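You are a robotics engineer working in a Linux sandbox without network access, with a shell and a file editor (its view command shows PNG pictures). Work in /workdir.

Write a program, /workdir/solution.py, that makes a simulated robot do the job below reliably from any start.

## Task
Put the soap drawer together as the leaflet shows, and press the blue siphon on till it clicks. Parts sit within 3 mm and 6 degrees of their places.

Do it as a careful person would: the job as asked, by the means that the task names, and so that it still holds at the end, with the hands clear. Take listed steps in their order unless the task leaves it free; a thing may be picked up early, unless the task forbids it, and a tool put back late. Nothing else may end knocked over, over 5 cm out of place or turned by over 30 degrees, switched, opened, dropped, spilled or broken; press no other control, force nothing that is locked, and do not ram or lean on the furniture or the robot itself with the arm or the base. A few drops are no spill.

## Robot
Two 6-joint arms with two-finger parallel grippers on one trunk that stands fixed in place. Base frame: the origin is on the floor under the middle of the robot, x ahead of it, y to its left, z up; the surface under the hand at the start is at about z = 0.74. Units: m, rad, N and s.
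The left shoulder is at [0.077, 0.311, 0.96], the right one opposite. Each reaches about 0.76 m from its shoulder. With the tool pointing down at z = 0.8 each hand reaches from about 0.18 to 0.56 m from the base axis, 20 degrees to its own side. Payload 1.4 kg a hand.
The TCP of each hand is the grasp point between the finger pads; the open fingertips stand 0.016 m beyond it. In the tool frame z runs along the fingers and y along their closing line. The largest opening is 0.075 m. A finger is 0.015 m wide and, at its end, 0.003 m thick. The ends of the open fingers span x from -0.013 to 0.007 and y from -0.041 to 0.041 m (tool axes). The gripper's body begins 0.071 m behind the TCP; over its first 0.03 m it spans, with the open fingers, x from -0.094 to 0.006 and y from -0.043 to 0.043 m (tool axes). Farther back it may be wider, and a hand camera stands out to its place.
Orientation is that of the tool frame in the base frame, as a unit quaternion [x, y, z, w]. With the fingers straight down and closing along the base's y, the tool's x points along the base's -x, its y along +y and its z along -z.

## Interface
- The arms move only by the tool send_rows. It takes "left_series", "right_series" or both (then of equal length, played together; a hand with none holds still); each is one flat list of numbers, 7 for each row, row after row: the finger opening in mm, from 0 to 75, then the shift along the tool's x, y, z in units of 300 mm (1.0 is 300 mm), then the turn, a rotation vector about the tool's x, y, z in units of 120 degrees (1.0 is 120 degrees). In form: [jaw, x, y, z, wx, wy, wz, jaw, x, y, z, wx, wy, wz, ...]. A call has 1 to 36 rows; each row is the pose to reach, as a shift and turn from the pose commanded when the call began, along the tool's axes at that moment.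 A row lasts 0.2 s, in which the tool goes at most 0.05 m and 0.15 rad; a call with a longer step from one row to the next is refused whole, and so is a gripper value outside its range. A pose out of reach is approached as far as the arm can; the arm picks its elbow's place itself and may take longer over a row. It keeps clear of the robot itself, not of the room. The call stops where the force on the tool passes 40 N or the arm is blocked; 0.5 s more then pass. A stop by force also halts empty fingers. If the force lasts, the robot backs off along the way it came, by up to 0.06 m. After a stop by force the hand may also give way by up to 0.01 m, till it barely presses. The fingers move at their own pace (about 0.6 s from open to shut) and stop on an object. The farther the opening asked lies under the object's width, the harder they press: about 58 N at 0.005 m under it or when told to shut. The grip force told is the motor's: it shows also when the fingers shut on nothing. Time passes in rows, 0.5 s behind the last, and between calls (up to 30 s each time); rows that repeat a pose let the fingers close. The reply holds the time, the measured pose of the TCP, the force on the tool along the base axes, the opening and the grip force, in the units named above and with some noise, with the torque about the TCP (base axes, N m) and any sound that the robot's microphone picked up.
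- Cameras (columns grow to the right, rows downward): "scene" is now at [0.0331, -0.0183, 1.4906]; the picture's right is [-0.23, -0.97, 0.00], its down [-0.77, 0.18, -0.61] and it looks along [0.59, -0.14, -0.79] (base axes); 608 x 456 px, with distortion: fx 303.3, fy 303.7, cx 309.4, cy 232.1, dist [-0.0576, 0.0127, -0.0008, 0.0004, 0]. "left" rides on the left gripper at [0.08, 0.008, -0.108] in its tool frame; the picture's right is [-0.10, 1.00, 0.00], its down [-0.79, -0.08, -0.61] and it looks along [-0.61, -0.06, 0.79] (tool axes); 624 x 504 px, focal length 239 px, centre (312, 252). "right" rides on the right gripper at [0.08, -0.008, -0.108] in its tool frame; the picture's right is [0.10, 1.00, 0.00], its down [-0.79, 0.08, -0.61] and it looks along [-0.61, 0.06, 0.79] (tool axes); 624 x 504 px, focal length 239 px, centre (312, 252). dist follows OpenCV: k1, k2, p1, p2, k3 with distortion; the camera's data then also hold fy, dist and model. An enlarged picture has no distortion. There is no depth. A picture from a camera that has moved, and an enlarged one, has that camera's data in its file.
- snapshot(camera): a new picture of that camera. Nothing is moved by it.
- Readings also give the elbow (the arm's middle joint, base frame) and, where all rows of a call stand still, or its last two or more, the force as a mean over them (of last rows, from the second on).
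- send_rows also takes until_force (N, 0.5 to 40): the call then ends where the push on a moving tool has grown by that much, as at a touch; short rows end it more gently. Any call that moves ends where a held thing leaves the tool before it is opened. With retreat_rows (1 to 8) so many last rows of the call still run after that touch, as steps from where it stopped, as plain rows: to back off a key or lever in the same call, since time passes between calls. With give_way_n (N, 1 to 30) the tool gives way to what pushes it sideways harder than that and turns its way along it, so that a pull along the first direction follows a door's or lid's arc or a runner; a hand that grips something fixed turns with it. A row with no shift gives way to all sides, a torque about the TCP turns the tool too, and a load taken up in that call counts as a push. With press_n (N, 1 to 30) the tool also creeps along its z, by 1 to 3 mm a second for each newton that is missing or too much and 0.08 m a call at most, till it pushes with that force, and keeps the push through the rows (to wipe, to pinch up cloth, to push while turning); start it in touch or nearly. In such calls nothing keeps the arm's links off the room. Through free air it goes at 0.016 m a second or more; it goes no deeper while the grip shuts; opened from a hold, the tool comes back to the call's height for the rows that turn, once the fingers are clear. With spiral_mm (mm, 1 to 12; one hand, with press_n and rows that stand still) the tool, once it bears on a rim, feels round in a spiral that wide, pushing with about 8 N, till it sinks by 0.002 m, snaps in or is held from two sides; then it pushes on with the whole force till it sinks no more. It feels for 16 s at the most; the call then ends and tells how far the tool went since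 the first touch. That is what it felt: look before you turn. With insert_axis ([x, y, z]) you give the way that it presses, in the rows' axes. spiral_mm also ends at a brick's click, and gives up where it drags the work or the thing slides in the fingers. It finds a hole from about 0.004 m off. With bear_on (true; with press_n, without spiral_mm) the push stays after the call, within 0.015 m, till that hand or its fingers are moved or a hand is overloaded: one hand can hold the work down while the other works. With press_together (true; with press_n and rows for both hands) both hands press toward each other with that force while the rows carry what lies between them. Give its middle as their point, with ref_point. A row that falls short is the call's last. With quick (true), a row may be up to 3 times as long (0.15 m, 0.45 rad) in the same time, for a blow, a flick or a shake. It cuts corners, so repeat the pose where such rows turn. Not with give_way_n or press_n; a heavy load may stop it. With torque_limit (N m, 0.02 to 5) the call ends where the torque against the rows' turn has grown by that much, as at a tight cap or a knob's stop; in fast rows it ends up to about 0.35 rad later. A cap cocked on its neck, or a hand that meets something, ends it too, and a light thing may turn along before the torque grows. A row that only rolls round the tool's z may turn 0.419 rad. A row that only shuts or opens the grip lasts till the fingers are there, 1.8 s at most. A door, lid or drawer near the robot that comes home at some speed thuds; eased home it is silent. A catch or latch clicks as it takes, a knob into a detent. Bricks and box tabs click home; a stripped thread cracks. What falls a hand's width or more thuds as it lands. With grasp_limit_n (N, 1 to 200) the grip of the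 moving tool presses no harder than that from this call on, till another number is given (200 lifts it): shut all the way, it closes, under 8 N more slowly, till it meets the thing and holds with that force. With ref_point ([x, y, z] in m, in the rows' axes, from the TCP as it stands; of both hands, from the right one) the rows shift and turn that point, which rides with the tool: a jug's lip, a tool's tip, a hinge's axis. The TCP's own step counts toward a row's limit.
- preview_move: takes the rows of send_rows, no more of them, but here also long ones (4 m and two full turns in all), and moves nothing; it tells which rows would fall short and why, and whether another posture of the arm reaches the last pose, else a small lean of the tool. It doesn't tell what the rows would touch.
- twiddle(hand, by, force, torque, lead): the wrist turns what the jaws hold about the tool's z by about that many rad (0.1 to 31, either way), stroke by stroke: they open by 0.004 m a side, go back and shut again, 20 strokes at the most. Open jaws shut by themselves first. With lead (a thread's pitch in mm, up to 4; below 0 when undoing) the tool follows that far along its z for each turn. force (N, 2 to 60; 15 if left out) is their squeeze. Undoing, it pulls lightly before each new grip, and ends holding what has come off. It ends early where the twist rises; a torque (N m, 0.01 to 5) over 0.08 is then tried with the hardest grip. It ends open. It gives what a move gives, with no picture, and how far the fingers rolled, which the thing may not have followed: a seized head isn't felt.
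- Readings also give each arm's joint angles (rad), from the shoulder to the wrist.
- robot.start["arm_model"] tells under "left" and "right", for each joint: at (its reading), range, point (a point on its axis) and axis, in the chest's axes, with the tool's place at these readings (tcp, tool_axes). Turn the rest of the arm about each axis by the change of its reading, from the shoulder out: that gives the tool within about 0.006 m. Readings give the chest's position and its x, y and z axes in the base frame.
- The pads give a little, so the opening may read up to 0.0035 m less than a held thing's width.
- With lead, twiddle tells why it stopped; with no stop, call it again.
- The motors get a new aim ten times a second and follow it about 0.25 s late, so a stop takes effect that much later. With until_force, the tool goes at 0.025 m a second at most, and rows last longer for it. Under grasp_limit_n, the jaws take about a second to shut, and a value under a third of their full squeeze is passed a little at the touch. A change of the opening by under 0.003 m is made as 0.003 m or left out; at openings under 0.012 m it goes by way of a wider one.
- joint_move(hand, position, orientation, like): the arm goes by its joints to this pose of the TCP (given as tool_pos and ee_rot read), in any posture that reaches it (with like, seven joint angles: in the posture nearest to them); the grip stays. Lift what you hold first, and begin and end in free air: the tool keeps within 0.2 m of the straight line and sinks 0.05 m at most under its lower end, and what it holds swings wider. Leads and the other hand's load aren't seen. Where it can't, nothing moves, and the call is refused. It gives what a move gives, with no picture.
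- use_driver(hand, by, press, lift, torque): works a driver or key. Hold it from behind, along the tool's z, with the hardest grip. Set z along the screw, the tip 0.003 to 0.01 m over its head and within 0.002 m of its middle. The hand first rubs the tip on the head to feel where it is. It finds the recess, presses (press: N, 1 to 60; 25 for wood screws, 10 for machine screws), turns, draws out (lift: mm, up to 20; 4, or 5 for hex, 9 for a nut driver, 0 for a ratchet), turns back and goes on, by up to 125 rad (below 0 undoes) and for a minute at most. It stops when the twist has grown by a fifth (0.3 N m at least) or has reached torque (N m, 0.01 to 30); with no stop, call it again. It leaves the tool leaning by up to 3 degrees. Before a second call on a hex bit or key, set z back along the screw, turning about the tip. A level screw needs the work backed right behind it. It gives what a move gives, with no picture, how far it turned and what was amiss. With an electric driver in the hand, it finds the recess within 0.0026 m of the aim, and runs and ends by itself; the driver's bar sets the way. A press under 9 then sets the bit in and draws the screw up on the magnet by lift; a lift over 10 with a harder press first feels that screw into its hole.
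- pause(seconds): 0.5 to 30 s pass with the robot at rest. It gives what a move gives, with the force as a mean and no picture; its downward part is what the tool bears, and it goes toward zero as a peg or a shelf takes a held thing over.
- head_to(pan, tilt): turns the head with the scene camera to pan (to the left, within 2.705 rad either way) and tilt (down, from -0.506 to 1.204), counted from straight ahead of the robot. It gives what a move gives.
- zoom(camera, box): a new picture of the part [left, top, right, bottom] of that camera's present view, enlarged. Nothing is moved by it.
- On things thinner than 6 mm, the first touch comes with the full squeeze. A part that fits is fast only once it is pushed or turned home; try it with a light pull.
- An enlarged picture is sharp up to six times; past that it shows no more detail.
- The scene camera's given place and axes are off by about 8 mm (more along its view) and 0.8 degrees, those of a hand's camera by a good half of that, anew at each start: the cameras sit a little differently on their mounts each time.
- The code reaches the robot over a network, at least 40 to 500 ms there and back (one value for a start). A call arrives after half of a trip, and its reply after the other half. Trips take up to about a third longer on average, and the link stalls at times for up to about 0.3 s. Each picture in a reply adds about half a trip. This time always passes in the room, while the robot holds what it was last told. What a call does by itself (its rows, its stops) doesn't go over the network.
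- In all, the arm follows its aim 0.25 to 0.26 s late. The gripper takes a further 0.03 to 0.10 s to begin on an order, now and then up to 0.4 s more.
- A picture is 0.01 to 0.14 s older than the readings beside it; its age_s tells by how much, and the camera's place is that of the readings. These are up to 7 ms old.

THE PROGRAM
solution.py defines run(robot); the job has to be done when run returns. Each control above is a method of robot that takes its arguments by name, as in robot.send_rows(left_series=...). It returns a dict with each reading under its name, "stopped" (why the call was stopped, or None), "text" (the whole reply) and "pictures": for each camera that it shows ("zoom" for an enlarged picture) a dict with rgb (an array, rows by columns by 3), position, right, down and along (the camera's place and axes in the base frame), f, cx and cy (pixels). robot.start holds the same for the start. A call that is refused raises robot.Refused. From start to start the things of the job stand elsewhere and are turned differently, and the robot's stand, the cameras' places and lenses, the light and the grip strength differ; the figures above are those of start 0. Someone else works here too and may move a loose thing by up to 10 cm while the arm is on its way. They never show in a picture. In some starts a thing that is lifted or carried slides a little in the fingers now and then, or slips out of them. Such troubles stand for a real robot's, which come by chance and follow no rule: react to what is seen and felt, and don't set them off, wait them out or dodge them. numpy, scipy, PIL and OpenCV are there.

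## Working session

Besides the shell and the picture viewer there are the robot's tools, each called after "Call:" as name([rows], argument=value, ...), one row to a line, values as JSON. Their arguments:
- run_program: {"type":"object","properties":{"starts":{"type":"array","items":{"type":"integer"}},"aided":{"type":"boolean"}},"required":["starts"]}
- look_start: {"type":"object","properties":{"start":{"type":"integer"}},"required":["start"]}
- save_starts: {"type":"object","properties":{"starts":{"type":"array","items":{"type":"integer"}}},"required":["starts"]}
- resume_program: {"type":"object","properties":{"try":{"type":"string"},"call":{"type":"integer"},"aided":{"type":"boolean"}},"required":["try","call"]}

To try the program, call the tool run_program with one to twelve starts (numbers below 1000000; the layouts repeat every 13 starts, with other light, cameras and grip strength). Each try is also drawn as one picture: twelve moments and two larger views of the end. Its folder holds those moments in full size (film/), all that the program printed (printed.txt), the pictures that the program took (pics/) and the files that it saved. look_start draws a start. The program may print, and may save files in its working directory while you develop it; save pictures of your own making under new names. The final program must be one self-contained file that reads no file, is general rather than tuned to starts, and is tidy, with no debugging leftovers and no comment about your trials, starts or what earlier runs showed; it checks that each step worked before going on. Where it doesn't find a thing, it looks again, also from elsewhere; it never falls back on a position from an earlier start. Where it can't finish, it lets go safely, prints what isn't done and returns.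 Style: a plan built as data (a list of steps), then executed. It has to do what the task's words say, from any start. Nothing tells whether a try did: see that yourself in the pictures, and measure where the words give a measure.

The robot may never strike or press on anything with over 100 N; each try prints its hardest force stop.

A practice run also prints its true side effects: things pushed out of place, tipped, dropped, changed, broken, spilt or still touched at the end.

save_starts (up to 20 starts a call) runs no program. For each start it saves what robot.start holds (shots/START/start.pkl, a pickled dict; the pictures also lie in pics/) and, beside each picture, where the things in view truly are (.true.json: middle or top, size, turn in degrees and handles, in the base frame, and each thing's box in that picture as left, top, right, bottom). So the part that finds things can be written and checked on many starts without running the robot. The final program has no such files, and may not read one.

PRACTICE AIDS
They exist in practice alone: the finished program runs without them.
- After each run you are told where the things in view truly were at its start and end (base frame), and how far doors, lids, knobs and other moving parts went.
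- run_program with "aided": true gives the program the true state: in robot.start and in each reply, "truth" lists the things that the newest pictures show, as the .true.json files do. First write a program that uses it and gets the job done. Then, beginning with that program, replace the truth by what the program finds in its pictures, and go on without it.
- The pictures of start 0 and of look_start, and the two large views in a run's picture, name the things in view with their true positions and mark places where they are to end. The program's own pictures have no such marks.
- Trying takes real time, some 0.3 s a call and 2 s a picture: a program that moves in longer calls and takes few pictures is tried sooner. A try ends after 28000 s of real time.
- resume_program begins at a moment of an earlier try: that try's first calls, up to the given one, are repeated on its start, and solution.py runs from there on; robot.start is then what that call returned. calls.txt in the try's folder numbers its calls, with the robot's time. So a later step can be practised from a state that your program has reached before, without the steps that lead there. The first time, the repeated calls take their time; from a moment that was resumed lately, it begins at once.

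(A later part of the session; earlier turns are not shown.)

```bash
cd /workdir/dev; cat p1*.py p2*.py
```

```text
"""Puts the soap drawer together: gauge, divider, siphon, cover, front.

Every part is a small solid model that is fitted to the edges in the camera
pictures. The fits steer the hands, since the arms' own readings are only
good to a centimetre. A search over grips and resting places finds a way for
each part to its seat, moving the tray first where a seat is out of reach.
"""
import contextlib
import functools
import itertools
import re
from collections import namedtuple

import cv2
import numpy as np
from scipy.spatial import ConvexHull
from scipy.spatial.transform import Rotation

MM = 0.001
DEG = np.pi / 180
FORWARD, LEFT, UP = np.eye(3)
inv = np.linalg.inv
norm = np.linalg.norm


class Trouble(Exception):
    """A step did not go as planned."""


# ---------------------------------------------------------------- poses

def turn(vector):
    return Rotation.from_rotvec(vector).as_matrix()


def turn_of(matrix):
    return Rotation.from_matrix(matrix).as_rotvec()


def pose(rotation=np.eye(3), position=(0, 0, 0)):
    T = np.eye(4)
    T[:3, :3], T[:3, 3] = rotation, position
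    return T


def shift(x=0.0, y=0.0, z=0.0):
    return pose(position=(x, y, z))


def spin(x=0.0, y=0.0, z=0.0):
    return pose(turn([x, y, z]))


def lifted(T, height):
    return shift(z=height) @ T


def nudged(T, delta):
    """T shifted by delta[:3] and turned about its own origin by delta[3:], in the outer axes."""
    return pose(turn(delta[3:]) @ T[:3, :3], T[:3, 3] + delta[:3])


def gap(T, goal):
    """The nudge that takes T to goal."""
    return np.r_[goal[:3, 3] - T[:3, 3], turn_of(goal[:3, :3] @ T[:3, :3].T)]


def place(T, points):
    """Points taken into the outer axes by one pose or by each of many."""
    moved = np.asarray(points) @ np.swapaxes(T[..., :3, :3], -1, -2)
    return moved + (T[..., None, :3, 3] if np.ndim(points) > 1 else T[..., :3, 3])


def unit(v):
    return v / (norm(v, axis=-1, keepdims=True) + 1e-12)


def dot(a, b):
    return (a * b).sum(-1)


# ---------------------------------------------------------------- solid models

class Shape:
    """A union of coloured convex solids, each given by its corner points in mm."""

    def __init__(self, solids, crease=35 * DEG):
        planes, colours, edges, corners, self.first = [], [], [], [], []
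        for points, colour in solids:
            points = np.asarray(points, float) * MM
            hull = ConvexHull(points)
            faces, face_of = np.unique(hull.equations.round(7), axis=0, return_inverse=True)
            face_of = face_of.ravel()
            self.first.append(sum(map(len, planes)))
            planes.append(faces)
            colours.append(colour)
            corners.append(points[hull.vertices])
            for i, k in np.ndindex(*hull.neighbors.shape):
                j = hull.neighbors[i, k]
                if i < j and face_of[i] != face_of[j]:
                    a, b = points[np.delete(hull.simplices[i], k)]
                    edges.append([a, b, hull.equations[i, :3], hull.equations[j, :3]])
        self.planes = np.vstack(planes).astype(np.float32)
        self.solid_of = np.repeat(np.arange(len(planes)), [len(p) for p in planes])
        self.colours = np.array(colours, float)
        self.edges = np.array(edges)
        self.sharp = dot(self.edges[:, 2], self.edges[:, 3]) < np.cos(crease)
        self.corners = np.vstack(corners)
        self.low, self.high = self.corners.min(0), self.corners.max(0)
        self.middle = (self.low + self.high) / 2
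        self.radius = norm(self.corners - self.middle, axis=1).max()

    def cast(self, origin, rays):
        """Distance, face normal and colour where unit rays from origin first meet the shape."""
        depth = np.full(len(rays), np.inf)
        normal, colour = np.zeros((2, len(rays), 3))
        near = np.flatnonzero(norm(np.cross(rays, self.middle - origin), axis=1) < self.radius)
        if len(near):
            slope = self.planes[:, :3] @ rays[near].T.astype(np.float32) + np.float32(1e-12)
            t = -(self.planes @ np.r_[origin, 1].astype(np.float32))[:, None] / slope
            entering = np.where(slope < 0, t, -np.inf)
            enter = np.maximum.reduceat(entering, self.first)
            leave = np.minimum.reduceat(np.where(slope > 0, t, np.inf), self.first)
            enter = np.where((enter < leave) & (enter > 0), enter, np.inf)
            solid = enter.argmin(0)
            face = np.where(self.solid_of[:, None] == solid, entering, -np.inf).argmax(0)
            depth[near], normal[near], colour[near] = enter.min(0), self.planes[face, :3], self.colours[solid]
        return depth, normal, colour

    def distance(self, points):
        """How far points lie outside the shape (a lower bound; below zero inside)."""
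        outside = self.planes[:, :3] @ points.T + self.planes[:, 3:]
        return np.maximum.reduceat(outside, self.first).min(0)

    def outline(self, eye):
        """End points of the edges that show from eye as an outline or a crease."""
        a, _, n1, n2 = self.edges.transpose(1, 0, 2)
        one, other = dot(eye - a, n1) > 0, dot(eye - a, n2) > 0
        shown = (one != other) | (one & other & self.sharp)
        return self.edges[shown, 0], self.edges[shown, 1]

    def dots(self):
        """Points spread along all edges."""
        points = np.vstack([np.linspace(a, b, int(norm(b - a) / 0.006) + 2) for a, b in self.edges[:, :2]])
        return points[np.unique((points / 0.002).round(), axis=0, return_index=True)[1]]

    def touches(self, T, other, margin):
        """Whether this shape, at pose T in the other's axes, comes within margin of the other."""
        if norm(place(T, self.middle) - other.middle) > self.radius + other.radius + margin:
            return False
        for solid, points in ((other, place(T, self.dots)), (self, place(inv(T), other.dots))):
            points = points[((points > solid.low - margin) & (points < solid.high + margin)).all(1)]
            if len(points) and solid.distance(points).min() < margin:
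                return True
        return False


def box(x, y, z):
    return np.array(list(itertools.product(x, y, z)), float)


def rounded(x, y, z, r, steps=2):
    """A box whose edges are rounded with radius r."""
    ways = unit(box(*[np.arange(steps)] * 3)[1:])
    middle, half = np.mean([x, y, z], 1), np.ptp([x, y, z], axis=1) / 2
    return np.vstack([middle + sign * (half - r + r * ways) for sign in box(*[(-1, 1)] * 3)])


def barrel(x, y, rings, sides=24):
    """An upright round solid from rings of (radius, height)."""
    a = np.arange(sides) * 2 * np.pi / sides
    return np.vstack([np.c_[x + r * np.cos(a), y + r * np.sin(a), np.full(sides, z)] for r, z in rings])


# ---------------------------------------------------------------- the parts (mm)

WOOD, WHITE, SHADED, BLUE = (150, 105, 72), (205, 202, 195), (135, 133, 128), (60, 125, 195)
GREEN, GREY, DARK, PALE, BLACK = (90, 170, 120), (125, 125, 133), (85, 82, 92), (205, 155, 112), (50, 48, 46)

GAUGE_X, DIVIDER_X, PEG_X, BAY_Y = 50, 0, -40, 29.25


def tray_shape():
    """x runs from the T-rail to the back; the gauge's bay is at +y, the siphon's at -y."""
    solids = [rounded((-120, 120), (y - 1.55, y + 1.55), (0, 55), 0.8) for y in (-58.5, 0, 58.5)]
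    solids += [rounded((x - 1.55, x + 1.55), (-57, 57), (0, 55), 0.8) for x in (-118.4, 118.4)]
    for x, bay in ((GAUGE_X, 1), (DIVIDER_X, -1)):
        for y, side in itertools.product(bay * np.array([(1.5, 5.5), (53, 57)]), (-1, 1)):
            solids.append(np.vstack([box(x + side * np.array([1.8, 5]), y, (3, 48)),
                                     box(x + side * np.array([3.3, 5]), y, [54])]))
    solids += [box((-117, -6.5), y, (42.5, 45.5)) for y in ((-4.5, -1.5), (-57, -54))]
    solids.append(barrel(PEG_X, -BAY_Y, [(5, 3), (5, 35), (4, 36)], 16))
    solids.append(box((-123.7, -120), (-18, 18), (1, 50.2)))
    solids.append(np.vstack([box((-127.7, -123.7), (-28, 28), (1, 44.5)), box((-127, -124.4), (-26, 26), [50.2])]))
    floor = box((-119, 119), (-59, 59), (0, 3))
    return Shape([(s, WHITE) for s in solids] + [(floor, SHADED)], crease=40 * DEG)


def plate_shape(colour, tab):
    """The gauge or the divider, upright, with a tab of some width on top."""
    return Shape([(box((-1.5, 1.5), (-27.2, 27.2), (0, 50.3)), colour),
                  (box((-1.5, 1.5), (-tab / 2, tab / 2), (50.3, 74)), colour)])


def cover_shape():
    """A thin plate with the siphon's hole at +x and a fin to hold it by."""
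    a = np.arange(17) * np.pi / 8
    ring = np.c_[np.cos(a), np.sin(a)]
    square = 27 * ring / abs(ring).max(1, keepdims=True)
    solids = [box(x, (-27, 27), (0, 2)) for x in ((-55, -6), (48, 55))]
    for k in range(16):
        solids.append([(x + 21, y, z) for x, y in [*(10 * ring[k:k + 2]), *square[k:k + 2]] for z in (0, 2)])
    solids.append(rounded((-39.2, -8.8), (-3, 3), (0.1, 23.7), 1))
    return Shape([(s, BLUE) for s in solids], crease=60 * DEG)


def front_shape():
    """Upright, with the channel for the T-rail on its +x side."""
    solids = [rounded((-7, 7), (-72, 72), (0, 78.2), 3.3)]
    solids += [box((7, 14.8), y, (0.5, 56.5)) for y in ((-35.7, -21), (21, 35.7))]
    solids.append(box((7, 14.8), (-21, 21), (51, 56.5)))
    return Shape([(s, DARK) for s in solids], crease=60 * DEG)


def siphon_shape():
    """Upright, with its bore at the bottom."""
    return Shape([(barrel(0, 0, [(9, 0), (9, 66.5), (7.5, 68)], 32), BLUE)], crease=40 * DEG)


def block_shape():
    solids = [box((-57.8, 57.8), (-34, 34), (0, 8))]
    solids += [box((x - 4, x + 4), (-34, 34), (8, 26)) for x in (-37, -23, 23, 37)]
    return Shape([(s, PALE) for s in solids])


@functools.cache
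def hand_shape(opening, tips_only=False):
    """The gripper in the tool's axes: its bare fingertips, or all of it with a margin that grows toward the wrist."""
    sections = ((16.4, -5.8, 4.8, 2.9), (10, -13, 7, 2.3), (-11.65, -28, 5.6, 7.5), (-42, -44, 5.8, 20),
                (-58, -92, 6, 24), (-72, -92, 6, 24))
    margins = np.zeros(6) if tips_only else (1.2, 1.5, 2.5, 4, 6, 6)
    solids = []
    for side in (-1, 1):
        cuts = [box((x0 - m, x1 + m), side * (opening / 2 + np.array([0.34 - 0.1 * m, thick + m])), [z + m])
                for (z, x0, x1, thick), m in zip(sections, margins)]
        solids += [np.vstack(cuts[:3]), np.vstack(cuts[2:4])] + ([] if tips_only else [np.vstack(cuts[3:])])
    if not tips_only:
        solids += [box((-101, 11), (-52, 52), (-105, -65)), barrel(-44, 0, [(42, -105), (42, -210)], 8),
                   box((64, 110), (-28, 28), (-142, -94))]
    return Shape([(s, BLACK) for s in solids], crease=np.pi)
```

```bash
cd /workdir/dev; cat p3*.py p4*.py | head -c 29000
```

```text
# ---------------------------------------------------------------- fitting models to pictures

class Frame:
    """A pose in the room, or in its parent's axes, and the shape that stands there."""

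    def __init__(self, name, shape=None, local=None, parent=None):
        self.name, self.shape, self.local, self.parent = name, shape, local, parent

    @property
    def T(self):
        return self.local if self.parent is None else self.parent.T @ self.local

    def rides_on(self, other):
        return self is other or (self.parent is not None and self.parent.rides_on(other))

    def attach(self, parent):
        self.local = self.T if parent is None else inv(parent.T) @ self.T
        self.parent = parent


class View:
    """An undistorted picture taken by a camera frame."""

    def __init__(self, picture, camera):
        self.camera, self.rgb = camera, picture["rgb"]
        self.f, self.centre = picture["f"], np.array([picture["cx"], picture["cy"]]) - 0.5
        self.size = np.array(self.rgb.shape[1::-1])
        if "dist" in picture:
            seen = np.array([[self.f, 0, self.centre[0]], [0, picture["fy"], self.centre[1]], [0, 0, 1]])
            plain = seen.copy()
            plain[1, 1] = self.f
            self.rgb = cv2.undistort(self.rgb, seen, np.array(picture["dist"], float), None, plain)
        self.smooth = cv2.GaussianBlur(self.rgb.astype(np.float32), (0, 0), 0.7)

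    def pixels(self, points):
        local = place(inv(self.camera.T), points)
        return self.f * local[..., :2] / np.maximum(local[..., 2:], 0.01) + self.centre

    def rays(self, pixels):
        local = np.concatenate([(pixels - self.centre) / self.f, np.ones_like(pixels[..., :1])], -1)
        return unit(local) @ self.camera.T[:3, :3].T

    def on_level(self, pixels, height):
        """The points at this height that the pixels show."""
        eye, rays = self.camera.T[:3, 3], self.rays(np.asarray(pixels, float))
        return eye + rays * (height - eye[2]) / np.minimum(rays[..., 2:], -0.05)

    def inside(self, pixels, margin=0):
        return ((pixels > margin) & (pixels < self.size - 1 - margin)).all(-1)

    def read(self, pixels):
        grid = pixels.reshape(len(pixels), -1, 2).astype(np.float32)
        values = cv2.remap(self.smooth, grid, None, cv2.INTER_LINEAR, borderMode=cv2.BORDER_REPLICATE)
        return values.reshape(pixels.shape[:-1] + (3,))


# Differences of hue count for more than differences of brightness, which shadows also make.
HUE_WEIGHT = 2.5 * np.eye(3) - 1.5 * np.full((3, 3), 1 / 3)


def render(view, pixels, bodies):
    """Depth, expected colour and index of the body (-1: the table) at some pixels."""
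    eye, rays = view.camera.T[:3, 3], view.rays(pixels)
    depth, which = np.full(len(rays), np.inf), np.full(len(rays), -1)
    colour = np.tile(np.array(WOOD, float), (len(rays), 1))
    for index, body in enumerate(bodies):
        T = body.T
        d, normal, paint = body.shape.cast(place(inv(T), eye), rays @ T[:3, :3])
        nearer = d < depth
        light = 0.66 + 0.34 * (normal[nearer] @ T[2, :3])[:, None]
        depth[nearer], which[nearer], colour[nearer] = d[nearer], index, paint[nearer] * light
    return depth, colour, which


class Probe:
    """The visible edges of one body in one view, and the picture's steps in colour across them."""

    def __init__(self, view, body, bodies, reach, count=320):
        self.view, self.body = view, body
        eye, T = view.camera.T[:3, 3], body.T
        a, b = (place(T, ends) for ends in body.shape.outline(place(inv(T), eye)))
        length = np.minimum(norm(view.pixels(b) - view.pixels(a), axis=1), 1500)
        total = np.r_[0, np.cumsum(length)]
        marks = np.arange(1, total[-1], max(4, total[-1] / (4 * count)))
        edge = np.searchsorted(total, marks) - 1
        points = a[edge] + (b - a)[edge] * ((marks - total[edge]) / length[edge])[:, None]
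        pixels = view.pixels(points)
        along = unit(view.pixels(points + 1e-4 * unit(b - a)[edge]) - pixels)
        keep = view.inside(pixels, 4)
        points, pixels, along = points[keep], pixels[keep], along[keep]
        across = along[:, ::-1] * [-1, 1]

        far = norm(points - eye, axis=1)
        aside = np.maximum(0.5, 0.3 * MM * view.f / far)[:, None]
        (d1, c1, w1), (d2, c2, w2) = (render(view, pixels + s * aside * across, bodies) for s in (-1, 1))
        step = (c2 - c1) @ HUE_WEIGHT / (c1 + c2).mean(1, keepdims=True) * 2
        own, slack = bodies.index(body), 3 * MM if len(body.shape.first) > 1 else 15 * MM
        keep = ((w1 == own) & (abs(d1 - far) < slack)) | ((w2 == own) & (abs(d2 - far) < slack))
        keep &= (np.minimum(d1, d2) > far - slack) & (norm(step, axis=1) > 0.15)
        keep = np.flatnonzero(keep)
        keep = keep[np.linspace(0, len(keep) - 1, min(count, len(keep))).astype(int)]
        self.points, self.pixels, self.across = points[keep], pixels[keep], across[keep]
        self.noise = np.hypot(0.5, 0.2 * MM * view.f / far[keep])
        self.offsets, self.strength = np.zeros((2, len(keep), 4))
        greys = [np.ptp(c[keep], axis=1) < 0.1 * c[keep, 2] for c in (c1, c2)]
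        tinted = [c[keep, 2] > c[keep, 0] for c in (c1, c2)]
        if len(keep):
            self.search(along[keep], step[keep], greys[0] & greys[1] & (tinted[0] | tinted[1]), reach)

    def search(self, along, step, either_way, reach):
        """Finds the four best steps of the expected kind on each point's line across the edge.

        either_way: points at which the glossy grey plate may look lighter or darker than what is beside it.
        """
        ks = np.arange(-reach - 2, reach + 3)
        line = self.pixels[:, None] + ks[:, None] * self.across[:, None]
        colour = sum(self.view.read(line + t * along[:, None]) for t in (-2, 0, 2)) / 3
        level = cv2.blur(colour.mean(2), (5, 1))[:, 1:-1] + 12
        rise = (colour[:, 2:] - colour[:, :-2]) @ HUE_WEIGHT / level[..., None]
        response = dot(rise, unit(step)[:, None])
        response[either_way] = abs(response[either_way])
        before, at, after = response[:, :-2], response[:, 1:-1], response[:, 2:]
        alike = np.clip(at / (norm(rise[:, 1:-1], axis=2) + 1e-6), 0, 1)
        enough = 0.05 + 0.14 * np.minimum(norm(step, axis=1, keepdims=True), 2)
        strength = at ** 2 / (at ** 2 + enough ** 2) * np.minimum(1, 1.3 * alike)
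        strength *= (at > before) & (at >= after) & (at > 0.04) & self.view.inside(line[:, 2:-2], 1)
        offsets = ks[2:-2] + 0.5 * (before - after) / np.minimum(before - 2 * at + after, -1e-6)
        best = np.argsort(-strength, 1)[:, :4]
        self.strength = np.take_along_axis(strength, best, 1)
        self.offsets = np.clip(np.take_along_axis(offsets, best, 1), -reach, reach)

    def slopes(self, frame):
        """How many pixels each point moves across its edge for a nudge of frame."""
        sign = int(self.body.rides_on(frame)) - int(self.view.camera.rides_on(frame))
        camera = self.view.camera.T
        local = place(inv(camera), self.points)
        push = np.c_[self.across, -dot(self.across, local[:, :2]) / local[:, 2]] * self.view.f / local[:, 2:]
        push = sign * push @ camera[:3, :3].T
        return np.c_[push, np.cross(self.points - frame.T[:3, 3], push)]

    def agreement(self):
        """For each point, from 0 to 1, how well the picture bears it out."""
        close = np.exp(-0.5 * (self.offsets / (2 * self.noise[:, None])) ** 2)
        return (np.minimum(1, 1.5 * self.strength) * close).max(1, initial=0)


def spread(metres, degrees):
    """Standard deviations of a pose: shifts along, then turns about, the three axes."""
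    return np.r_[np.broadcast_to(metres, 3), np.broadcast_to(degrees, 3) * DEG]


def fit(sights, bodies, free, reaches=(16, 6, 4), guesses=48):
    """Moves the free frames so that the bodies' edges lie on those in the pictures.

    sights: (view, body) pairs to compare. bodies: all that can hide them.
    free: {frame: spread, in its parent's axes}. Returns {body: (agreement, number of points)}.
    """
    rng = np.random.default_rng(0)
    frames = list(free)
    sigma = np.concatenate([free[frame] for frame in frames])
    begin = [frame.local.copy() for frame in frames]
    for reach in reaches:
        probes = [Probe(view, body, bodies, reach) for view, body in sights]
        columns = []
        for frame in frames:
            axes = np.eye(3) if frame.parent is None else frame.parent.T[:3, :3]
            columns.append(np.vstack([p.slopes(frame) for p in probes]) @ np.kron(np.eye(2), axes))
        J = np.hstack(columns) * sigma
        offsets, strength, noise = (np.concatenate([getattr(p, key) for p in probes]).astype(np.float32)
                                    for key in ("offsets", "strength", "noise"))
        if len(J) < 10:
            break
        home = np.concatenate([gap(frame.local, T) for frame, T in zip(frames, begin)]) / sigma
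        tries = np.zeros((guesses if reach > 8 else 1, len(sigma)))
        tries[1:] = rng.normal(size=tries[1:].shape)
        tries *= np.minimum(1, 0.5 * reach / ((tries @ J.T).std(1) + abs((tries @ J.T).mean(1)) + 1e-6))[:, None]
        for width in np.geomspace(0.3 * reach, 0.7, 9):
            blur = np.hypot(width, noise)
            miss = offsets - (tries @ J.T).astype(np.float32)[..., None]
            pull = strength * np.exp(-0.5 * (miss / blur[:, None]) ** 2)
            mass = pull.sum(2)
            aim = (pull * offsets).sum(2) / (mass + 1e-9)
            weight = mass / (mass + 0.3) / (4 * blur ** 2)
            stiff = (J.T * weight[:, None]) @ J + np.eye(len(sigma))
            tries = np.linalg.solve(stiff, ((weight * aim) @ J + home)[..., None])[..., 0]
        best = tries[np.argmax(pull.max(2).sum(1) - 2 * ((tries - home) ** 2).sum(1))]
        for frame, delta in zip(frames, (best * sigma).reshape(-1, 6)):
            frame.local = nudged(frame.local, delta)
    marks = {body: [] for _, body in sights}
    for view, body in sights:
        marks[body].extend(Probe(view, body, bodies, 5).agreement())
    return {body: (np.sum(m) / (len(m) + 3), len(m)) for body, m in marks.items()}



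# ---------------------------------------------------------------- finding the things

TABLE = 0.74
AS_IS, HALF_TURN, FLAT = np.eye(4), spin(z=np.pi), spin(y=np.pi / 2)
LEANS = range(-50, 51, 10)

# take and hold are tool poses in a thing's axes: where the open hand comes down, and where it is once it has shut.
# slide: how far the hand goes on, level, between the two.
Grip = namedtuple("Grip", "take hold width opening cost slide", defaults=(0.0,))


def pinches(point, closing, leans, width, cost=0.0, room=20):
    """Grips with the fingertips at a point (mm), leaning from above (or from +x) about the closing line by degrees."""
    grips = []
    for y, lean in itertools.product((closing, -closing), leans):
        z = turn(closing * lean * DEG) @ -(FORWARD if closing[2] else UP)
        T = pose(np.c_[np.cross(y, z), y, z], np.array(point) * MM) @ shift(z=-0.01)
        grips.append(Grip(T, T, width, min(75, width + room), cost))
    return grips


def skimming(grips, floor):
    """Grips for a thing that lies with +x up, moved so that the fingertips just clear a floor (mm)."""
    def moved(grip):
        corners = hand_shape(round(grip.opening)).corners
        T = shift(x=(floor + 0.2) * MM - place(grip.hold, corners[corners[:, 2] > 0])[:, 0].min()) @ grip.hold
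        return grip._replace(take=T, hold=T)

    return [moved(grip) for grip in grips]


def swivelled(grips, up):
    """Grips for far things: the hand comes down askew, and its fingers swivel the thing into line as they shut."""
    askew = []
    for grip, angle in itertools.product(grips, (-54, -45, -25, 25, 45, 54)):
        pivot = place(grip.hold, (0, 0, 0.003))
        take = shift(*pivot) @ spin(*np.array(up) * angle * DEG) @ shift(*-pivot) @ grip.hold
        askew.append(grip._replace(take=take, opening=75, cost=2.5 + abs(angle) / 20))
    return askew


def scooping(grips, floor, slide=0.03):
    """Grips for a thing that lies with -x up over a floor (mm): one fingertip slides in under its overhanging edge."""
    def tilted(grip):
        ahead, corners = grip.hold[:3, 2], hand_shape(75).corners
        T = spin(*np.cross(ahead, FORWARD) * 26 * DEG) @ grip.hold
        tip = max(place(T, corners[corners[:, 2] > 0]), key=lambda point: point[0])
        move = ahead * ((place(grip.hold, (0, 0, 0.0135 - slide)) - tip) @ ahead)
        move[0] = (floor - 0.2) * MM - tip[0]
        return grip._replace(take=shift(*move) @ T, opening=75, cost=3, slide=slide)

    return [tilted(grip) for grip in grips]


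class Thing(Frame):
    """A loose thing: its model, its colour, the ways in which it can rest on the table and be held.

    tilts: ways to let it go from which it tips into a rest. alike: turns that leave it the same.
    flip: the half turn that leaves only its outline the same.
    mark: (dark points, points beside them, normal) of a patch that tells the two apart.
    berths: (thing, pose in it) where it may sit. slanted: it lies neither there nor at rest on the table.
    seated: it has been brought home to its place in the drawer.
    """

    def __init__(self, name, shape, hue, grips=(), rests=(AS_IS,), tilts=(), alike=(AS_IS,), flip=None, mark=None):
        super().__init__(name, shape)
        self.hue, self.grips, self.alike, self.flip, self.mark = hue, grips, np.array(alike), flip, mark
        self.rests, self.tilts = ([lifted(T, TABLE - place(T, shape.corners)[:, 2].min()) for T in turns]
                                  for turns in (rests, tilts))
        self.evidence, self.berths, self.slanted, self.seated, self.dropped_at = 0.0, [], False, False, None

    @property
    def known(self):
        return self.local is not None and getattr(self.parent, "known", True)

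    @property
    def middle(self):
        return place(self.T, self.shape.middle)

    @property
    def corners(self):
        return place(self.T, self.shape.corners)

    def settled(self):
        """The pose at rest on the table that is nearest to the present one."""
        turned = self.T @ self.alike
        rest, k = max(itertools.product(self.rests, range(len(turned))), key=lambda r: r[0][2, :3] @ turned[r[1], 2, :3])
        R = turned[k, :3, :3] @ rest[:3, :3].T
        T = spin(z=np.arctan2(R[1, 0] - R[0, 1], R[0, 0] + R[1, 1])) @ rest
        return shift(*(self.middle - place(T, self.shape.middle))[:2]) @ T @ inv(self.alike[k])


def make_tray():
    grips = [grip for y in (-29, 29) for grip in pinches((118.5, y, 42), FORWARD, (-45, -25, 0, 25, 45), 3, 0.4)]
    for x, y in itertools.product((-95, -22, 22, 95), (-58.5, 0, 58.5)):
        ledge = x < 0 and y <= 0
        point = x, y + ledge * (1.5 if y else -1.5), 42
        grips += pinches(point, LEFT, (-45, -25, 0, 25, 45), 3 + 3 * ledge, 3 * np.hypot(x, y) * MM)
    return Thing("tray", tray_shape(), "white", grips, flip=HALF_TURN)


def make_plate(name, colour, hue, tab):
    """A plate is held by its faces; only where it has fallen flat, by its edges."""
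    grips = pinches((0, 0, 58), FORWARD, LEANS, 3) + pinches((0, 0, 64), FORWARD, (-90, -65, 65, 90), 3, 1.5, 12)
    for y, z, leans in ((-18, 41, (0, 30, 45, 60, 90)), (-18, 25, (60, 90, 120)), (-18, 9, (90, 120, 150, 180)),
                        (0, 9, (160, 180, 200))):
        grips += pinches((0, y, z), FORWARD, leans, 3, 1.5, 12)
    grips += pinches((0, 0, 66), LEFT, (0, 25), tab, 1.5, 10)
    edges = pinches((0, 0, 61), LEFT, (45, 50, 70, 90), tab, 1.5, 14)
    edges += pinches((0, 0, 30), LEFT, (50, 70, 90, 110, 130), 54.4, 2, 14)
    for side in (-1, 1):
        edges += pinches((0, side * (15 + tab / 4), 25), UP, side * np.array((-15, 0, 25, 45)), 50.3, 2, 12)
    rests = FLAT, spin(x=np.pi / 2)
    return Thing(name, plate_shape(colour, tab), hue, grips + skimming(edges, -1.5), rests, alike=(AS_IS, HALF_TURN))


def make_cover():
    grips = pinches((-24, 0, 12.5), LEFT, LEANS, 6) + pinches((-24, 0, 12.5), FORWARD, LEANS, 30, 1.5, 14)
    grips += pinches((40, 0, 2), LEFT, (-40, 0, 40), 54, 3, 12)
    grips += pinches((-40, 0, 2), LEFT, (40, 0, -40, -110, -120, -140, -160, 170), 54, 3, 12)
    on_its_back, raised = spin(y=161.2 * DEG), [spin(y=slope * DEG) for slope in (50, 60)]
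    return Thing("cover", cover_shape(), "blue", grips, (AS_IS, on_its_back), raised, flip=HALF_TURN)


def make_front():
    grips = [grip for y, lean in itertools.product((-25, 0, 25), LEANS)
             for grip in pinches((0, y, 69 + min(3, abs(lean) / 10)), FORWARD, [lean], 14, 0.03 * abs(y), 24)]
    grips += swivelled(pinches((0, 0, 71), FORWARD, (-64, -55, -45, 45, 55, 64), 14), UP)
    ends = [grip for side in (-1, 1)
            for grip in pinches((0, -61 * side, 66), FORWARD, side * np.array((30, 50, 64)), 14, 2, 24)]
    grips += ends + scooping(ends + pinches((0, 0, 68), FORWARD, (-30, -15, 0, 15, 30), 14), 14.8)
    grips += skimming([grip for y in (-28.35, 28.35)
                       for grip in pinches((0, y, 37), LEFT, (40, 45, 52, 70, 90, 110, 130), 14.7, 1.5, 16)], 7)
    bar = [box([-7], (-35, -15, 15, 35), z) * MM for z in ((17, 24), (36, 43))] + [-FORWARD]
    return Thing("front", front_shape(), "dark", grips, (AS_IS, inv(FLAT), FLAT), flip=HALF_TURN, mark=bar)


def make_siphon():
    grips = pinches((0, 0, 54), LEFT, (0, 10, 20), 18, 0, 16) + pinches((-1.7, 0, 50), LEFT, (-45, -50, -56, -62), 18)
    grips += pinches((-1.7, 0, 34), LEFT, range(-45, -136, -15), 18) + pinches((0.5, 0, 34), UP, (-15, 0, 15), 68, 4)
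    grips += pinches((0, 0, 59), LEFT, (0, -30, -60, -90), 18, 2, 8)
    grips += pinches((0, 0, 9), LEFT, (-90, -120, -150, 180), 18, 2, 8)
    grips += swivelled(pinches((-1.7, 0, 34), LEFT, (-45, -135), 18), FORWARD)
    ring = barrel(0, 0, [(MM, 0)], 12)
    return Thing("siphon", siphon_shape(), "blue", grips, (FLAT, AS_IS), alike=[spin(z=a * DEG) for a in range(0, 360, 15)],
                 flip=lifted(spin(x=np.pi), 0.068), mark=(2.5 * ring, 7.4 * ring, -UP))


def make_things():
    things = [make_tray(), Thing("block", block_shape(), None), make_plate("gauge", GREEN, "green", 23.8),
              make_plate("divider", GREY, "grey", 35.8), make_cover(), make_front(), make_siphon()]
    things = {thing.name: thing for thing in things}
    for name, x in (("gauge", -0.03), ("divider", 0.03)):
        things[name].berths.append((things["block"], shift(x, 0, 0.008)))
        things[name].parent, things[name].local = things[name].berths[0]
    return things


def hue_masks(view, tray=None):
    """For each kind of colour, which pixels have it. The table's wood sets the white balance.

    tray: a coarse mask of the tray, inside which only its tint tells the grey plate from shaded white.
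    """
    sample = view.smooth[::6, ::6].reshape(-1, 3)
    wood = sample[sample[:, 0] > 1.45 * sample[:, 2] + 5]
    wood = np.median(wood, 0) if len(wood) else np.array(WOOD)
    logs = np.log((view.smooth + 6) / (wood + 6) * (np.array(WOOD) + 6)).astype(np.float32)
    light = logs.mean(2) - np.log(np.array(WOOD) + 6).mean()
    kinds = np.log(np.array([WOOD, (128, 128, 126), (85, 125, 175), (100, 150, 115)]) + 6).astype(np.float32)
    kinds -= kinds.mean(1, keepdims=True)
    kind = (logs @ kinds.T - 0.5 * dot(kinds, kinds)).argmax(2)
    plain = kind == 1
    grey, dark = plain & (abs(light) < 0.5), plain & (light < 0.1)
    if tray is not None and tray.any():
        tray = cv2.resize(cv2.dilate(tray.astype(np.uint8), np.ones((3, 3))), tuple(view.size)) > 0
        tint = cv2.GaussianBlur(logs[..., 2] - logs[..., :2].mean(2), (0, 0), 2)
        tinted = plain & (tint > np.median(tint[tray]) + 0.05)
        grey, dark = np.where(tray, tinted, grey), np.where(tray, tinted & dark, dark)
    return {"blue": kind == 2, "green": kind == 3, "white": plain & (light > -0.2), "grey": grey, "dark": dark}


def outline_match(view, mask, corners):
    """How well the outlines of many sets of corner points fill the mask and end where it ends."""
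    pixels = view.pixels(corners).astype(np.float32)
    ways = barrel(0, 0, [(1, 0)], 12)[:, :2].astype(np.float32)
    rim = np.take_along_axis(pixels, (pixels @ ways.T).argmax(1)[..., None], 1)
    after = np.roll(rim, -1, 1)
    middle = rim.mean(1, keepdims=True)
    weight = np.tile(norm(after - rim, axis=2), 3)
    outward = np.tile(unit((after - rim)[..., ::-1] * [1, -1]), (1, 3, 1))
    rim = np.hstack([rim + k * (after - rim) for k in (0.17, 0.5, 0.83)])

    def share(spots):
        values = cv2.remap(mask, spots.astype(np.float32), None, cv2.INTER_LINEAR, borderValue=0.5)
        return dot(values, weight) / (weight.sum(1) + 1e-6)

    filled = (share(middle + 0.85 * (rim - middle)) + share(middle + 0.45 * (rim - middle))) / 2
    return filled - share(rim + (2 + 0.06 * norm(rim - middle, axis=2).mean(1)[:, None, None]) * outward)


def guess_poses(view, thing, riders, others, count=2):
    """The poses on the table at which a thing and what rides on it best match the colours in a view."""
    masks, hidden = hue_masks(view), np.zeros(view.rgb.shape[:2], np.uint8)
    for other in others:
        if other.hue:
            cv2.fillConvexPoly(hidden, cv2.convexHull(view.pixels(other.corners).astype(np.int32)), 1)
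    parts = []
    for part in [thing] if thing.hue else riders:
        mask = masks[part.hue].astype(np.float32)
        mask[(hidden > 0) & ((mask < 1) | (part.hue != "green"))] = 0.5
        hull = part.shape.corners[ConvexHull(part.shape.corners).vertices]
        hull = hull[np.unique((hull / 0.004).round(), axis=0, return_index=True)[1]]
        parts.append((cv2.GaussianBlur(mask, (0, 0), 1), hull if part is thing else place(part.local, hull)))
    if not parts:
        return []
    step = max(0.003, np.sort(np.ptp(parts[0][1], axis=0))[1] / 12)
    yaws = np.array([spin(z=a) for a in np.arange(0, 360 if thing.flip is None else 180, 7.5) * DEG])
    poses = []
    for rest in thing.rests:
        middle = place(rest, (parts[0][1].min(0) + parts[0][1].max(0)) / 2)
        spots = np.stack(np.meshgrid(np.arange(0.18, 0.8, step), np.arange(-0.55, 0.55, step), middle[2:]), -1)[:, :, 0]
        spots = spots[cv2.remap(parts[0][0], view.pixels(spots).astype(np.float32), None, cv2.INTER_LINEAR) > 0.55]
        spots = spots[::len(spots) // 1200 + 1]
        turned = np.tile(yaws @ shift(*-middle) @ rest, (len(spots), 1, 1, 1))
        turned[..., :3, 3] += spots[:, None]
        poses.append(turned.reshape(-1, 4, 4))
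    poses = np.vstack(poses)
    if not len(poses):
        return []
    score = np.concatenate([np.mean([outline_match(view, mask, place(some, hull)) for mask, hull in parts], 0)
                            for some in np.array_split(poses, len(poses) // 4000 + 1)])
    best = []
    while len(best) < count and score.max() > max(0.25, 0.6 * best[0][0] if best else 0):
        k = score.argmax()
        best.append((score[k], poses[k]))
        apart = norm(place(poses, thing.shape.middle) - place(poses[k], thing.shape.middle), axis=1)
        score[(apart < 0.3 * thing.shape.radius) & (abs(dot(poses[:, :3, :3].swapaxes(1, 2), poses[k, :3, :3].T)).sum(1) > 2.8)] = 0
    return best


def stray_patches(view, hue, bodies):
    """On a coarse grid of pixels: the grid, the depth, where a hue is unexplained, and where known bodies explain it."""
    grid = np.stack(np.meshgrid(*(np.arange(1.5, size, 4) for size in view.size)), -1)
    depth, _, which = (a.reshape(grid.shape[:2] + a.shape[1:]) for a in render(view, grid.reshape(-1, 2), bodies))
    akin = ("grey", "dark") if hue in ("grey", "dark") else (hue,)
    taken = np.isin(which, [k for k, body in enumerate(bodies) if getattr(body, "hue", hue) in akin])
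    patch = hue_masks(view, which == 0)[hue][1::4, 1::4]
    patch &= cv2.dilate(taken.astype(np.uint8), np.ones((3, 3))) == 0
    return grid, depth, cv2.morphologyEx(patch.astype(np.uint8), cv2.MORPH_OPEN, np.ones((2, 2))) > 0, taken


def stray_spots(views, hue, bodies, count=2):
    """Places just over the table at which all views show a hue that nothing known explains."""
    spots = box(np.arange(0.24, 0.8, 0.008), np.arange(-0.48, 0.48, 0.008), TABLE + np.array([0.004, 0.025, 0.05]))
    shares = []
    for view in views:
        patch = cv2.blur(stray_patches(view, hue, bodies)[2].astype(np.float32), (5, 5))
        shares.append(cv2.remap(patch, (view.pixels(spots).reshape(-1, 3, 2) / 4).astype(np.float32), None, cv2.INTER_LINEAR))
    score, best = np.min(shares, 0).ravel() + 0.1 * np.max(shares, 0).ravel(), []
    while len(best) < count and score.max() > 0.08:
        best.append(spots[score.argmax()])
        score[norm(spots - best[-1], axis=1) < 0.12] = 0
    return best


def guess_slanted(views, thing, bodies, count=5):
    """Poses at any slant, near where a thing fell, that best cover the unexplained patches of its colour."""
    rng = np.random.default_rng(0)
    ways = barrel(0, 0, [(1, 0)], 12)[:, :2]
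    hull = thing.shape.corners[ConvexHull(thing.shape.corners).vertices]
    hull = hull[np.unique((hull / 0.004).round(), axis=0, return_index=True)[1]]
    skin = thing.shape.dots[rng.choice(len(thing.shape.dots), 40)]
    skin = np.vstack([skin, (skin + thing.shape.middle) / 2])[:60]
    clues, seeds = [], []
    for view in views:
        grid, depth, patch, taken = stray_patches(view, thing.hue, bodies)
        patch &= norm((view.on_level(grid, TABLE + 0.03) - thing.dropped_at)[..., :2], axis=2) < 0.16
        away = cv2.distanceTransform((~patch & ~taken).astype(np.uint8), cv2.DIST_L2, 3).clip(0, 1000) * 4
        scale = view.f / norm(view.camera.T[:3, 3] - thing.dropped_at)
        spots = grid[patch][rng.permutation(patch.sum())[:100]]
        clues.append((view, depth, away / scale, spots @ ways.T, scale, patch.sum() * 16 / scale ** 2))
        seeds += [view.on_level(spots, TABLE + height) for height in (0.01, 0.03, 0.05, 0.07)]
    seeds = np.vstack(seeds)
    if not len(seeds):
        return []

    def merit(poses, blur):
        corners, points, total = place(poses, hull), place(poses, skin), 0
        for view, depth, away, spots, scale, area in clues:
            reach = (view.pixels(corners) @ ways.T).max(1)
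            if len(spots):
                outside = (spots - reach[:, None]).max(2) / scale
                total = total + area * np.clip(1 - outside / blur, 0, 1).mean(1)
            column, row = np.moveaxis(np.clip(view.pixels(points) / 4, 0, np.array(depth.shape[::-1]) - 1).astype(int), -1, 0)
            shown = norm(points - view.camera.T[:3, 3], axis=2) < depth[row, column] + MM
            size = np.prod(np.sort(reach[:, :6] + reach[:, 6:], 1)[:, [0, -1]], 1) / scale ** 2
            total = total - 1.5 * size * (shown * np.minimum(1, away[row, column] / blur)).mean(1)
        return total - 0.2 * np.maximum(0, TABLE - corners[..., 2].min(1))

    def poses_of(turns, middles):
        poses = np.tile(np.eye(4), (len(middles), 1, 1))
        poses[:, :3, :3] = turns.as_matrix()
        poses[:, :3, 3] = middles - turns.apply(thing.shape.middle)
        return poses

    turns = Rotation.random(6000, random_state=0)
    middles = seeds[rng.choice(len(seeds), 6000)] + rng.normal(0, 0.008, (6000, 3))
    best = np.argsort(-merit(poses_of(turns, middles), 0.01))[:40]
    for size in np.geomspace(1, 0.08, 22):
        family = np.repeat(best, 30)
        jitter = rng.normal(0, size, (len(family), 6)) * spread(0.006, 14) * (np.arange(len(family)) % 30 > 0)[:, None]
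        turns, middles = Rotation.from_rotvec(jitter[:, 3:]) * turns[family], middles[family] + jitter[:, :3]
        merits = merit(poses_of(turns, middles), 0.0015 + 0.008 * size)
        best = merits.reshape(-1, 30).argmax(1) + np.arange(0, len(family), 30)
    guesses = []
    for T in poses_of(turns, middles)[best[np.argsort(-merits[best])]]:
        if all(norm(place(T, hull)[:, None] - place(other, hull), axis=2).min(1).max() > 0.006 for other in guesses):
            guesses.append(T)
    return guesses[:count]


def mark_evidence(view, thing, bodies):
    """Above zero where the view shows that the thing is the right way round, below where it is flipped."""
    dark, beside, normal = thing.mark
    total = 0.0
    for sign, T in ((1, thing.T), (-1, thing.T @ thing.flip)):
        points = place(T, np.vstack([dark, beside]))
        sight = view.camera.T[:3, 3] - points
        pixels, facing = view.pixels(points), unit(sight[0]) @ T[:3, :3] @ normal
        clear = render(view, pixels, bodies)[0] > norm(sight, axis=1) - 0.04
        if facing > 0.3 and view.inside(pixels, 2).all() and clear.all():
            light = view.read(pixels).mean(1) + 4
            contrast = np.log(np.median(light[len(dark):]) / np.median(light[:len(dark)]))
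            total += sign * (facing - 0.3) / 0.6 * np.clip((contrast - 0.2) / 0.15, -1, 1)
    return total
```

```bash
cd /workdir/dev; cat p3*.py p4*.py | tail -c +29001; cat p5*.py
```

```text
# ---------------------------------------------------------------- the arms

SHOULDER = np.array([0.06, -0.3, 0.96])
UPPER_ARM, FOREARM, ELBOW_BEND, WRIST_LINK = 0.264, 0.2522, 0.2402, 0.074
WRIST_TO_TCP = np.array([0.0443, 0, 0.166])
LOWEST = np.array([-2.4, -1.4, 0.3, -1.55, 0.05, -2.04])
HIGHEST = np.array([2.4, 2.0, 3.0, 1.55, 3.09, 2.04])
JOINT_MARGIN = np.array([0.1, 0.1, 0.32, 0.09, 0.1, 0.09])
PARKED = shift(0.26, -0.46, 0.97) @ spin(y=np.pi)


def joints_for(T):
    """The right arm's joint angles for one or many tool poses. Out of reach, the elbow is below its range."""
    x, z = T[..., :3, 0], T[..., :3, 2]
    wrist = T[..., :3, 3] - T[..., :3, :3] @ WRIST_TO_TCP - SHOULDER
    swing = np.arctan2(wrist[..., 1], wrist[..., 0])
    out = np.stack([np.cos(swing), np.sin(swing), 0 * swing], -1)
    pitch = np.arctan2(dot(z, out), z[..., 2]) % (2 * np.pi)
    yaw = np.arccos(np.clip(dot(z, np.cross(UP, out)), -1, 1))
    a = dot(wrist, out) - 0.02 - WRIST_LINK * np.sin(pitch)
    b = wrist[..., 2] - WRIST_LINK * np.cos(pitch)
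    bend = np.arccos(np.clip((a * a + b * b - UPPER_ARM ** 2 - FOREARM ** 2) / (2 * UPPER_ARM * FOREARM), -1, 1))
    lift = np.arctan2(a, b) - np.arctan2(FOREARM * np.sin(bend), UPPER_ARM + FOREARM * np.cos(bend))
    level = out * np.cos(pitch)[..., None] - UP * np.sin(pitch)[..., None]
    roll = np.arctan2(dot(np.cross(level, x), z), dot(level, x))
    return np.stack([swing, lift, bend + ELBOW_BEND, pitch - lift - bend - ELBOW_BEND, yaw, roll], -1)


def chain(q):
    """The right arm's tool pose, and its shoulder, elbow and two wrist points, at some joint angles."""
    swing, pitch = turn(q[0] * UP), q[1:4].sum()
    points = [SHOULDER + swing @ [0.02, 0, 0]]
    for length, angle in ((UPPER_ARM, q[1]), (FOREARM, q[1] + q[2] - ELBOW_BEND), (WRIST_LINK, pitch)):
        points.append(points[-1] + length * swing @ [np.sin(angle), 0, np.cos(angle)])
    axes = swing @ Rotation.from_euler("YXZ", [pitch, q[4] - np.pi / 2, q[5]]).as_matrix()
    return pose(axes, points[-1] + axes @ WRIST_TO_TCP), np.array(points)


def between(start, end, metres=0.025, radians=0.11):
    """Poses on the straight way from start (left out) to end."""
    way = gap(start, end)
    count = int(max(norm(way[:3]) / metres, norm(way[3:]) / radians)) + 1
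    return [nudged(start, way * k / count) for k in range(1, count + 1)]


def camera_pose(picture):
    axes = np.c_[picture["right"], picture["down"], picture["along"]]
    return pose(Rotation.from_matrix(axes).as_matrix(), picture["position"])


class Arm:
    """One arm and its camera. Poses are true ones: what the camera fits have shown corrects the readings."""

    def __init__(self, robot, side):
        self.robot, self.side, self.reply = robot, side, robot.start
        self.mirror = np.diag([1, -1 if side == "left" else 1, 1, 1.0])
        self.command, self.home, self.jaw = self.reading, self.mirror @ PARKED @ self.mirror, 75.0
        self.errors, self.residual, self.sightings = np.zeros(9), np.zeros(6), []
        self.tool = Frame(side + " hand", hand_shape(75), self.reading)
        mount = inv(self.reading) @ camera_pose(robot.start["pictures"][side])
        self.camera = Frame(side + " camera", None, mount, self.tool)
        self.lens = {key: robot.start["pictures"][side][key] for key in ("f", "cx", "cy", "rgb")}
        self.located, self.heard_click = False, False

    @property
    def reading(self):
        axes = Rotation.from_quat(self.reply[self.side + "_ee_rot"]).as_matrix()
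        return pose(axes, self.reply[self.side + "_tool_pos"])

    @property
    def opening(self):
        return self.reply[self.side + "_opening"] / MM

    @property
    def angles(self):
        return joints_for(self.mirror @ self.reading @ self.mirror)

    def solve(self, T):
        """The joint readings at which the tool truly has these poses."""
        return joints_for(shift(*-self.errors[6:]) @ self.mirror @ T @ self.mirror) - self.errors[:6]

    def pose_at(self, q, errors=None):
        errors = self.errors if errors is None else errors
        return self.mirror @ shift(*errors[6:]) @ chain(q + errors[:6])[0] @ self.mirror

    def bones(self, q):
        """Points along the links, the hand and the camera."""
        T, joints = chain(q)
        links = [np.linspace(a, b, 4) for a, b in zip(joints, joints[1:])]
        return place(self.mirror, np.vstack(links + [place(T, [(0, 0, 0), (-0.04, 0, -0.08), (0.07, 0, -0.11)])]))

    def strain(self, T):
        """How near the joints come to their limits at these poses; infinite out of safe reach."""
        q = self.solve(T)
        room = np.minimum(q - LOWEST, HIGHEST - q) - JOINT_MARGIN
        return np.where(room.min(-1) > 0, (np.maximum(0, 1 - room / 0.35) ** 2).sum(-1), np.inf)

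    def learn(self):
        """Notes that the tool's present pose is borne out by its camera."""
        self.sightings = [s for s in self.sightings if norm(s[0] - self.angles) > 0.25] + [(self.angles, self.tool.local)]
        self.calibrate()
        self.located = True

    def best_errors(self, change=np.eye(4)):
        """The joint offsets and shoulder shift that best explain all sightings (moved by change), and the misfits."""
        sigma, noise = np.r_[np.full(6, 2 * DEG), 0.006, 0.006, 0.006], spread(0.002, 0.4)
        rows, misses = [np.eye(9)], [-self.errors / sigma]
        for q, seen in self.sightings:
            now = self.pose_at(q)
            slopes = [gap(now, self.pose_at(q, self.errors + 0.01 * step)) / 0.01 for step in np.diag(sigma)]
            rows.append(np.transpose(slopes) / noise[:, None])
            misses.append(gap(now, change @ seen) / noise)
        rows, misses = np.vstack(rows), np.concatenate(misses)
        step = np.linalg.lstsq(rows, misses, rcond=None)[0]
        return self.errors + sigma * step, misses - rows @ step

    def calibrate(self):
        self.errors = self.best_errors()[0]
        self.residual = gap(self.pose_at(self.angles), self.tool.local)

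    def send(self, commands, jaws, touching=False, **options):
        """Runs through commanded poses. Returns why the arm stopped, or None."""
        for first in range(0, len(commands), 24):
            rows = []
            for T, jaw in zip(commands[first:first + 24], jaws[first:]):
                step = inv(self.command) @ T
                rows += [jaw, *step[:3, 3] / 0.3, *turn_of(step[:3, :3]) / (120 * DEG)]
            try:
                self.reply = self.robot.send_rows(**{self.side + "_series": [float(v) for v in rows]}, **options)
            except self.robot.Refused as refusal:
                raise Trouble(f"the {self.side} arm refused a move: {refusal}") from refusal
            self.command, self.jaw = T, jaw
            self.heard_click |= bool(re.search(r"heard:.*(snap|click)", self.reply["text"]))
            if self.reply["stopped"]:
                self.command = self.reading
                break
        if not touching:
            self.command = nudged(self.command, 0.5 * gap(self.command, self.reading))
        self.tool.local = nudged(self.pose_at(self.angles), self.residual)
        self.tool.shape = hand_shape(round(self.opening))
        if "left the tool" in (self.reply["stopped"] or ""):
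            raise Trouble(f"it slipped out of the {self.side} hand")
        return self.reply["stopped"]

    def move(self, *goals, jaw=None, pace=0.025, **options):
        """Takes the tool along straight lines through the goals, while the opening changes evenly to jaw."""
        commands = [self.command]
        for goal in goals:
            q = self.solve(nudged(goal, -self.residual))
            if ((q < LOWEST) | (q > HIGHEST)).any():
                raise Trouble(f"the {self.side} arm cannot reach")
            commands += between(commands[-1], self.mirror @ chain(q)[0] @ self.mirror, pace)
        jaws = np.linspace(self.jaw, self.jaw if jaw is None else jaw, len(commands))
        return self.send(commands[1:] + commands[-1:], [*jaws[1:], jaws[-1]], **options)

    def settle(self, goal):
        """Comes down on a pose with every joint turning the same way as last time, so that friction repeats itself."""
        def aside(height, share):
            return self.pose_at(self.solve(lifted(goal, height)) + share * np.array([0.01, 0, 0, 0, 0.02, 0.02]))

        return self.move(aside(0.01, 1), aside(0.01, 1), aside(0.005, 0.3), lifted(goal, 0.002), goal)

    def rise(self, height, back=0.0):
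        """Draws the hand back along its fingers and lifts it straight up, as far as the joints allow."""
        start = self.tool.T @ shift(z=-back)
        ways = np.array([start] + [lifted(start, height * share) for share in (0.25, 0.5, 0.75, 1)])
        q = self.solve(np.array([nudged(T, -self.residual) for T in ways]))
        ways = ways[((q > LOWEST + 0.03) & (q < HIGHEST - 0.03)).all(1)]
        if len(ways) and self.move(*ways[[0, -1] if back else [-1]], pace=0.015):
            raise Trouble(f"the {self.side} hand is caught")

    def swing(self, path, jaw=None):
        """Takes the arm through a row of joint angles."""
        commands = [self.command]
        for q in path:
            commands += between(commands[-1], self.mirror @ chain(q)[0] @ self.mirror, 0.04, 0.13)
        self.residual, self.located = np.zeros(6), False
        if self.send(commands[1:] + commands[-1:], [self.jaw if jaw is None else jaw] * len(commands)):
            raise Trouble(f"the {self.side} arm met something on its way")

    def grip(self, jaw):
        self.send([self.command] * 2, [min(75, jaw)] * 2, touching=True)

    def zoom(self, left, top, right, bottom):
        box = [float(v) for v in (left, top, right, bottom)]
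        return self.robot.zoom(camera=self.side, box=box)["pictures"]["zoom"]

    def snapshot(self):
        return View(self.robot.snapshot(camera=self.side)["pictures"][self.side], self.camera)

    def panorama(self):
        """The half of the picture that the fingers leave free, at twice the size."""
        height, width = self.lens["rgb"].shape[:2]
        tiles = [self.zoom(left, 0, left + width / 2, height / 2) for left in (0, width / 2)]
        first, second = (tile["rgb"].astype(float) for tile in tiles)
        second *= np.median((first[:, -3:] + 1) / (second[:, :3] + 1), axis=(0, 1))
        return View(dict(tiles[0], rgb=np.hstack([first, second]).clip(0, 255).astype(np.uint8)), self.camera)

    def close_up(self, points):
        """An enlarged view of the points, or None if most of them are out of sight."""
        whole = View(self.lens, self.camera)
        pixels = whole.pixels(points)
        if whole.inside(pixels).mean() < 0.6:
            return None
        low, high = pixels.min(0).clip(0), np.minimum(pixels.max(0), whole.size)
        half = whole.size / 2 * np.clip(((high - low + 16) / whole.size).max(), 1 / 6, 1)
        middle = np.clip((low + high) / 2, half, whole.size - half)
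        return View(self.zoom(*(middle - half), *(middle + half)), self.camera)

    def find_own_fingers(self):
        """Corrects the camera's place on the hand from the outlines of the fingertips."""
        sights = []
        for jaw in (40, 75):
            self.grip(jaw)
            fingers = Frame("fingers", hand_shape(self.opening, True), np.eye(4), self.tool)
            sights.append((View(self.zoom(222, 180, 402, 325), self.camera), fingers))
        told = self.camera.local
        for reaches in ((40, 12, 6), (6, 4)):
            for view, fingers in sights:
                looseness = spread(0.003, 0.05) if len(reaches) > 2 else spread(0.001, 0.1)
                agreement = fit([(view, fingers)], [fingers], {self.camera: looseness}, reaches)[fingers][0]
        if agreement < 0.4:
            self.camera.local = told
        return agreement >= 0.4
```

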